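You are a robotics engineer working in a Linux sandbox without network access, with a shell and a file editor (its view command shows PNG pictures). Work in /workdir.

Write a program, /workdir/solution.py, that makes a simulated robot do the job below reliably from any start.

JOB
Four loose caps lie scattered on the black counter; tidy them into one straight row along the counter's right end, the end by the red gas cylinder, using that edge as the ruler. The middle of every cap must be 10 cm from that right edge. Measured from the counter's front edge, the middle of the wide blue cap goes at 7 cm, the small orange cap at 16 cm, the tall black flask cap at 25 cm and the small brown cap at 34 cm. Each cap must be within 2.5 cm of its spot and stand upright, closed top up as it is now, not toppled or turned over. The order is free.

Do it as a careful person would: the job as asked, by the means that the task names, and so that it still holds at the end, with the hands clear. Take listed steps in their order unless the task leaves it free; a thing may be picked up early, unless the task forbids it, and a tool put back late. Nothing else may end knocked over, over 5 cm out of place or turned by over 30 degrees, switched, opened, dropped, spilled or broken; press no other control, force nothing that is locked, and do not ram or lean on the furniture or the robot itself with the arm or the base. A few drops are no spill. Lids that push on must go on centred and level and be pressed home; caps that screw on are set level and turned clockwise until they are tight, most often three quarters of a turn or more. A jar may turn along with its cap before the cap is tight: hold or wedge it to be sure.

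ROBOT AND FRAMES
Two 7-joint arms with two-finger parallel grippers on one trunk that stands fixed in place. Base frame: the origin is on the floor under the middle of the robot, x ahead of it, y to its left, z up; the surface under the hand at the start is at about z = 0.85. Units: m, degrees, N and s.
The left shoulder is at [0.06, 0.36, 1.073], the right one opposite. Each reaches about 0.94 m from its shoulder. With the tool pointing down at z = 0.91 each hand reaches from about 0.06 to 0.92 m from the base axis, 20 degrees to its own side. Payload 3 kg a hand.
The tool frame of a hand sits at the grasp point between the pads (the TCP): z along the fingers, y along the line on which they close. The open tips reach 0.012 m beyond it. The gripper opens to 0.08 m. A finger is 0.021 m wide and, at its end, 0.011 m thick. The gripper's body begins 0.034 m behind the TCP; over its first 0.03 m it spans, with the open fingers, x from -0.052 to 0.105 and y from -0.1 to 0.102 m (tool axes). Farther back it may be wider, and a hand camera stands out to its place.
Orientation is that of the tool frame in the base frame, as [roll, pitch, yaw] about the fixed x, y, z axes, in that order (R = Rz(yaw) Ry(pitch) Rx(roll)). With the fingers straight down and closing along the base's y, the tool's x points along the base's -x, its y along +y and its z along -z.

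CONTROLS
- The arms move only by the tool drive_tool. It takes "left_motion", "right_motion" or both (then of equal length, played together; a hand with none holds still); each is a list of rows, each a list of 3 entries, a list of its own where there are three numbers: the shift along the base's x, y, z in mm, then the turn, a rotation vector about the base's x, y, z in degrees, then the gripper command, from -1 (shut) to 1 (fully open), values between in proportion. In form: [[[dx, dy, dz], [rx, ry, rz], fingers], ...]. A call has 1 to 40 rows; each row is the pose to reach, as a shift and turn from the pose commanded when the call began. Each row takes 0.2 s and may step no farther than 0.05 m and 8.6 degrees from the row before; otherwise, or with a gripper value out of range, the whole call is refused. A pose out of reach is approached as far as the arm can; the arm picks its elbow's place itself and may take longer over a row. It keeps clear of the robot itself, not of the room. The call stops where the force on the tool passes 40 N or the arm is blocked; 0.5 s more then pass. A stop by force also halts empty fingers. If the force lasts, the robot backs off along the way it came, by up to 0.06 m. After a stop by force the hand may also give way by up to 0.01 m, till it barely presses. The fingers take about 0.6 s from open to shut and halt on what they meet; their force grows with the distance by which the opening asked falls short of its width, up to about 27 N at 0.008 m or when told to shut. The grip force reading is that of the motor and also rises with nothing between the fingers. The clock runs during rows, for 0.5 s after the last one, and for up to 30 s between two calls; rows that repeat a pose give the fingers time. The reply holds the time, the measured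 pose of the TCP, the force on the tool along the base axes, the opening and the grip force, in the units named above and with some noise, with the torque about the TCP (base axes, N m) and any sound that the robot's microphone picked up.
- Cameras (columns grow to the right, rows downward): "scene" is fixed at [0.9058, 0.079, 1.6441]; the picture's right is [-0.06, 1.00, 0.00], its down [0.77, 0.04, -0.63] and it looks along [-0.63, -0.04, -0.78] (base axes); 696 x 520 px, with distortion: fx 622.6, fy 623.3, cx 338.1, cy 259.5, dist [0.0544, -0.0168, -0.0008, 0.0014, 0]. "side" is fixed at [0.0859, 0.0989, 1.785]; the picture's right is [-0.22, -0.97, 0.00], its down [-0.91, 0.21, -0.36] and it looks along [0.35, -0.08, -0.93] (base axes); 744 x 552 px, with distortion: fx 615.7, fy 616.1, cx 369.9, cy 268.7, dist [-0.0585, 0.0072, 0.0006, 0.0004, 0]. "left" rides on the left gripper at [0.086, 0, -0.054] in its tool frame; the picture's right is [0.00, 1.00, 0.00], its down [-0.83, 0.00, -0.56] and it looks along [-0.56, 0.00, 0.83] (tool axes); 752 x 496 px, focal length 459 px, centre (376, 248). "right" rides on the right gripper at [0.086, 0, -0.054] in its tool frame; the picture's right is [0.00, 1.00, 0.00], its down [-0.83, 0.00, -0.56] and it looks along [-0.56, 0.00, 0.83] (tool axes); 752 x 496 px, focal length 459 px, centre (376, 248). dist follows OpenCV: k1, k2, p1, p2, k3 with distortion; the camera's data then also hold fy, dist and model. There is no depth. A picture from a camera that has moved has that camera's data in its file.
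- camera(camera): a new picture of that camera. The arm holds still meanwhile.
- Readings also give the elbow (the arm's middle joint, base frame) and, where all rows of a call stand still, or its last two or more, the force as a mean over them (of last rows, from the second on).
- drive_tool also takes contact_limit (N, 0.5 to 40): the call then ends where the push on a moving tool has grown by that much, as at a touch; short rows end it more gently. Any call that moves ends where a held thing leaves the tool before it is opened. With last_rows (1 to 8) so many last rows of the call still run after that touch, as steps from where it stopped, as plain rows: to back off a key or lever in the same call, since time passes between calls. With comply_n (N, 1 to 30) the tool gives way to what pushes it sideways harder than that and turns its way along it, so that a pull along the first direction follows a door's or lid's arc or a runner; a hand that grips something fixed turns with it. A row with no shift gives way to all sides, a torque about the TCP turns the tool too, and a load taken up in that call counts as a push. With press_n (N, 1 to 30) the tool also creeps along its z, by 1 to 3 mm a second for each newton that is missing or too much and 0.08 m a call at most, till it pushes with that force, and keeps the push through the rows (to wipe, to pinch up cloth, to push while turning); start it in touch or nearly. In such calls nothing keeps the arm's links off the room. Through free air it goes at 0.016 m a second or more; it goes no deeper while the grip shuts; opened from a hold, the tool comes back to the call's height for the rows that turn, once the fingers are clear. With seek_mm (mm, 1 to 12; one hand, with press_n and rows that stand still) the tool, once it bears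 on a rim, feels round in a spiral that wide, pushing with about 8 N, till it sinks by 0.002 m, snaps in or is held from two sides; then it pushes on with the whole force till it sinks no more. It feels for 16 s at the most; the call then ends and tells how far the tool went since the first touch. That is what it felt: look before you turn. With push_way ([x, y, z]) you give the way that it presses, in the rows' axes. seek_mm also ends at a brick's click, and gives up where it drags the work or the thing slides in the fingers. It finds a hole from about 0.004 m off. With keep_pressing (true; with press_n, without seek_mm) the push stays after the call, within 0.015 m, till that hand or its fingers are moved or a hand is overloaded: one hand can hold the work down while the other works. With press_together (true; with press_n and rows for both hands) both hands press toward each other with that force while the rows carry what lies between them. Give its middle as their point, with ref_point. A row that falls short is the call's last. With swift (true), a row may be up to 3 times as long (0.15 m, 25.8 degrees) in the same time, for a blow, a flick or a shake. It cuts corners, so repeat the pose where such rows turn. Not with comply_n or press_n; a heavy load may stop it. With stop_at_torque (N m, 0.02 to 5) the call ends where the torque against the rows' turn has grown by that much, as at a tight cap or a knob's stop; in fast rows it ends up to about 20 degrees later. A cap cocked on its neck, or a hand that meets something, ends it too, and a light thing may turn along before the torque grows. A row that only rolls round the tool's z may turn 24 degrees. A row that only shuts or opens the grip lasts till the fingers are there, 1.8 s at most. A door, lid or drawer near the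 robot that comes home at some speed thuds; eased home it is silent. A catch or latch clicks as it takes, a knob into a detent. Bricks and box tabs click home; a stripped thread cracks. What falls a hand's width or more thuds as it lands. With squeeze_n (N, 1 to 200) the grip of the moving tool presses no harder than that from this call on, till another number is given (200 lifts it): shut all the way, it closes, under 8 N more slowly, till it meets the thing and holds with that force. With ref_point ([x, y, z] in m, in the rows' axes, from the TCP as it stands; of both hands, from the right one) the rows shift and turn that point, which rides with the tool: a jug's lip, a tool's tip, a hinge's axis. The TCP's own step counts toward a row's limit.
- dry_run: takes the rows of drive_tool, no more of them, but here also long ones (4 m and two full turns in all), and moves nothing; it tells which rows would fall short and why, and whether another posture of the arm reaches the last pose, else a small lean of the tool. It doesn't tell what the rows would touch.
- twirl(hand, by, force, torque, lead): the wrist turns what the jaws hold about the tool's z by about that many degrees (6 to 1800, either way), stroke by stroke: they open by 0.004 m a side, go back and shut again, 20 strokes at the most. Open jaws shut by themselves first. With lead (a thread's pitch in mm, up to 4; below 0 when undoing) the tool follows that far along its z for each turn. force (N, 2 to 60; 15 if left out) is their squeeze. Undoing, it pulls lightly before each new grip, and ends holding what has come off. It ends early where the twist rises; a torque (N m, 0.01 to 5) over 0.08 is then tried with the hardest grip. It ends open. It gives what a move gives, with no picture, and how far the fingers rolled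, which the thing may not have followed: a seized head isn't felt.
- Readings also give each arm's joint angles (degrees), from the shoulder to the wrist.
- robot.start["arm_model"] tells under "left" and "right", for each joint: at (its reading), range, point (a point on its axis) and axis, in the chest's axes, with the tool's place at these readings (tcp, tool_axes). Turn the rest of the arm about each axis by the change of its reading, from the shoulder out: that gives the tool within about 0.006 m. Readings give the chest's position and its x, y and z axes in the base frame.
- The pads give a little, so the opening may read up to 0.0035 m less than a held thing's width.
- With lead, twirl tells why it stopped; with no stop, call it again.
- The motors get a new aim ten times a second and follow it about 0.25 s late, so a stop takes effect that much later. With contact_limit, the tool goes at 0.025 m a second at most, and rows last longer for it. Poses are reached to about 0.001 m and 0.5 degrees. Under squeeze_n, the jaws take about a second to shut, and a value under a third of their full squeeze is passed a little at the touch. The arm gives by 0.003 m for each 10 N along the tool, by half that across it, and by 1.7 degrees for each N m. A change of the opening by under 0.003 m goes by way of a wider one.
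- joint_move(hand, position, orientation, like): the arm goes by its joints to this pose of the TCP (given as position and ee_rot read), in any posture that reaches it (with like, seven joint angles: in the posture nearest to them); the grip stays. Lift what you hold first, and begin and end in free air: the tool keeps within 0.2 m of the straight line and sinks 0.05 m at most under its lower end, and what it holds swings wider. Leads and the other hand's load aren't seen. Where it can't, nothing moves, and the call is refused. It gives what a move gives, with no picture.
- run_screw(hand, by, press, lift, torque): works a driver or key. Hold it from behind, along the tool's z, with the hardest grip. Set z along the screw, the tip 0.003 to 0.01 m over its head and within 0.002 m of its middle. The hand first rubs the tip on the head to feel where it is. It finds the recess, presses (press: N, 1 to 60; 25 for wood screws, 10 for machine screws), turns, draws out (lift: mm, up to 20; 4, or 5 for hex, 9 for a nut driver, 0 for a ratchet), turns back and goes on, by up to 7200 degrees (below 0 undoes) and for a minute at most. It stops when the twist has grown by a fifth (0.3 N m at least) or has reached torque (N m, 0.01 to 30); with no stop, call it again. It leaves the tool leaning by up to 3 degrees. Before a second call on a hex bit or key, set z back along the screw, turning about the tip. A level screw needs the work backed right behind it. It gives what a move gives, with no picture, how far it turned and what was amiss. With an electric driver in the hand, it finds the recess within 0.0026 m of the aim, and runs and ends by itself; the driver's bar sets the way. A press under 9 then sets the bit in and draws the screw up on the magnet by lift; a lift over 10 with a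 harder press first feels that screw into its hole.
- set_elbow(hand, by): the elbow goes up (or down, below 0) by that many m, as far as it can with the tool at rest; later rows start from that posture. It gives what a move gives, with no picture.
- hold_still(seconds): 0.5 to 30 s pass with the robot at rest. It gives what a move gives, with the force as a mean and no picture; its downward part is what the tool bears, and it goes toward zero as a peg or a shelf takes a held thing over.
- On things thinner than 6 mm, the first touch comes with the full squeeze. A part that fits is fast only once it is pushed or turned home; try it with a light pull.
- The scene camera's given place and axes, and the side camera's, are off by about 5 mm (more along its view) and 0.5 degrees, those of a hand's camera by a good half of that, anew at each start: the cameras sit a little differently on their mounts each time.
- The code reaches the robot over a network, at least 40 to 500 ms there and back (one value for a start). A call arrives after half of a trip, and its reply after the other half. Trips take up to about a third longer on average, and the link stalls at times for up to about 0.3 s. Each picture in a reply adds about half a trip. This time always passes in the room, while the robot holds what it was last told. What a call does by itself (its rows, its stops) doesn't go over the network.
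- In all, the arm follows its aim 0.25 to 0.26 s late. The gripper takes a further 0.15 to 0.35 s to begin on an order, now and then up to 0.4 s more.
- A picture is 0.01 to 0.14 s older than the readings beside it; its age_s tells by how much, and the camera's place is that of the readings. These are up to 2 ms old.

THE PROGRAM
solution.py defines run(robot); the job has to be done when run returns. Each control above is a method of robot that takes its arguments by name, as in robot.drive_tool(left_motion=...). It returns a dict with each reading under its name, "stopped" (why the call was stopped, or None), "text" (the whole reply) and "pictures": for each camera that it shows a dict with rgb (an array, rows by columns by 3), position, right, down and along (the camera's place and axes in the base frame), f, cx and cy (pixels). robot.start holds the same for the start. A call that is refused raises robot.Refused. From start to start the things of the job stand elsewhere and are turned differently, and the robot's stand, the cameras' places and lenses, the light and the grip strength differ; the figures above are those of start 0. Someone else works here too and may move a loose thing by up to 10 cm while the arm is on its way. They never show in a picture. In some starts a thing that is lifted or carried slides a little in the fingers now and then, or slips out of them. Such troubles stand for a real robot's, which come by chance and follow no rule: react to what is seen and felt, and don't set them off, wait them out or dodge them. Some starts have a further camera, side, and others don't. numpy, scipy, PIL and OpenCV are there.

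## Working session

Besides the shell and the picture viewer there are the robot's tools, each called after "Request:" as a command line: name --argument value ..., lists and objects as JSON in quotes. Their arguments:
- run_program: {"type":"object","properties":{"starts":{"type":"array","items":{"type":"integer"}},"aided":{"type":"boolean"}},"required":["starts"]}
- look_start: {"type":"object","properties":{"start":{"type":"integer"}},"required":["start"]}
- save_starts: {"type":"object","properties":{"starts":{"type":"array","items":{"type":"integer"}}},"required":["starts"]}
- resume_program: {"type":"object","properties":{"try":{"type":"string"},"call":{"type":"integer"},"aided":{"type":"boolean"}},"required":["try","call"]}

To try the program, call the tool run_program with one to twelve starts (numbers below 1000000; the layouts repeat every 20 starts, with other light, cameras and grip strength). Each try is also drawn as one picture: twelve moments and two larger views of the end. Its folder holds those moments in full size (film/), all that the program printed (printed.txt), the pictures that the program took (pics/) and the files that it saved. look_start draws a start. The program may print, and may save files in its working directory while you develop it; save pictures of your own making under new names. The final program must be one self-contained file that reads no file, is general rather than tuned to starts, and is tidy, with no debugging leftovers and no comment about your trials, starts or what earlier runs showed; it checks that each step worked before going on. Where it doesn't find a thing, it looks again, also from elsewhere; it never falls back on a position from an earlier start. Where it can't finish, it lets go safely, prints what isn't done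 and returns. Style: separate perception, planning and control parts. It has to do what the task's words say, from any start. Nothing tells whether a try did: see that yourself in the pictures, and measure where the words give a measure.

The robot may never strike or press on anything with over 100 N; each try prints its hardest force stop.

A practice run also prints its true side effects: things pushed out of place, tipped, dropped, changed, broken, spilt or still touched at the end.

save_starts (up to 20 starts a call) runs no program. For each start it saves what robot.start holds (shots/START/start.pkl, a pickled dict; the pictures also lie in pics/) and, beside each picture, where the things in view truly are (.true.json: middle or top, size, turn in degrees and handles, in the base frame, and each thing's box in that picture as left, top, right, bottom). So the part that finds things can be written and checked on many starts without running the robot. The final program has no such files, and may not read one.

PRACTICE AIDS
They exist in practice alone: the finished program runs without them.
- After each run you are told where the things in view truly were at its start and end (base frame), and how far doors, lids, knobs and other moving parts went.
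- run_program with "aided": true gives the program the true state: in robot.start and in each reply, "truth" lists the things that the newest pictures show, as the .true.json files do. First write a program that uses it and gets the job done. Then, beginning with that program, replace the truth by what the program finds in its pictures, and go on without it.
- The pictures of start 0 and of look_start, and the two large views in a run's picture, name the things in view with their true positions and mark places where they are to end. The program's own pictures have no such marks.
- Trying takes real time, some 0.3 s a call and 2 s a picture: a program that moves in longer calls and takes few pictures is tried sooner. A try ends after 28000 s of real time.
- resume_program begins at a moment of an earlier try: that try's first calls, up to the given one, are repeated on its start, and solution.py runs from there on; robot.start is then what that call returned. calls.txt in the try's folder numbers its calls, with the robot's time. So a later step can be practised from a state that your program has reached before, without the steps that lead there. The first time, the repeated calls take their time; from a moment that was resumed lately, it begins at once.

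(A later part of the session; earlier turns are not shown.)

View /tmp/m.png

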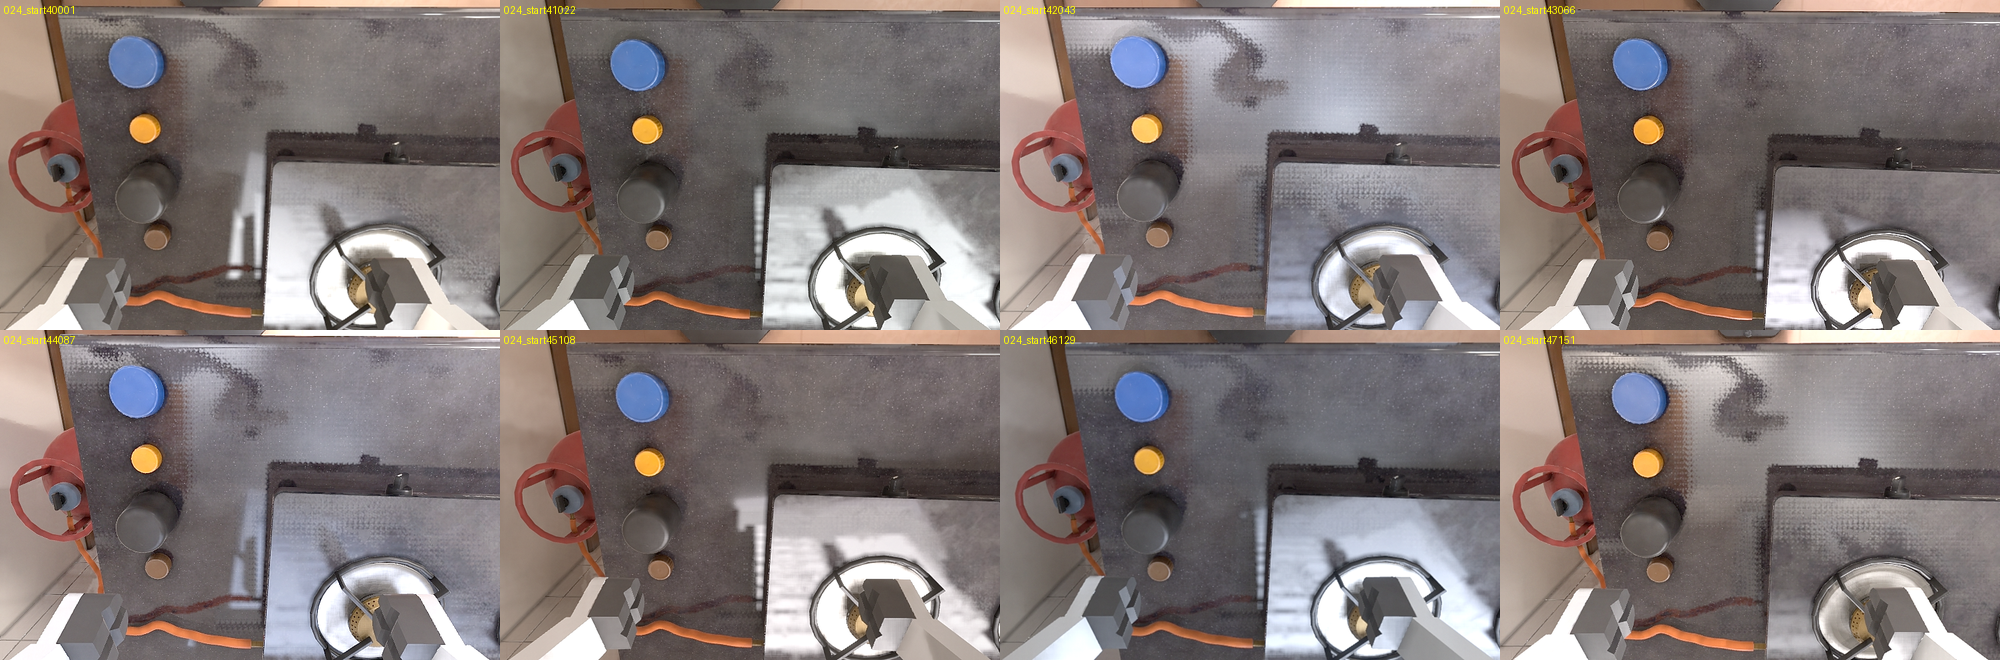

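View /tmp/m2.png

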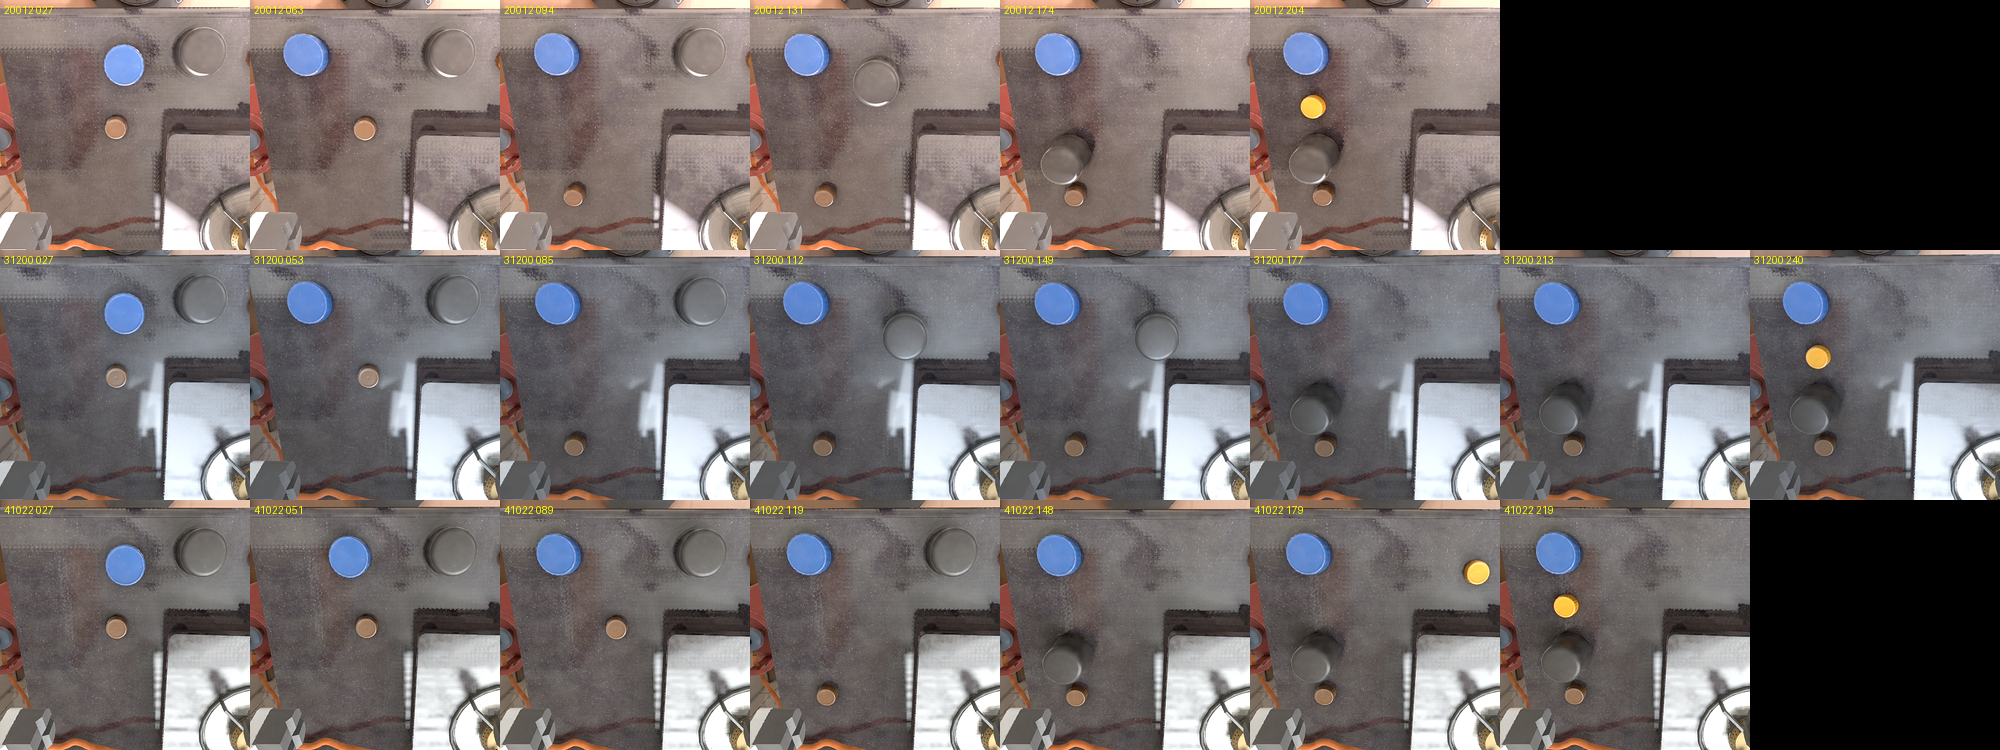

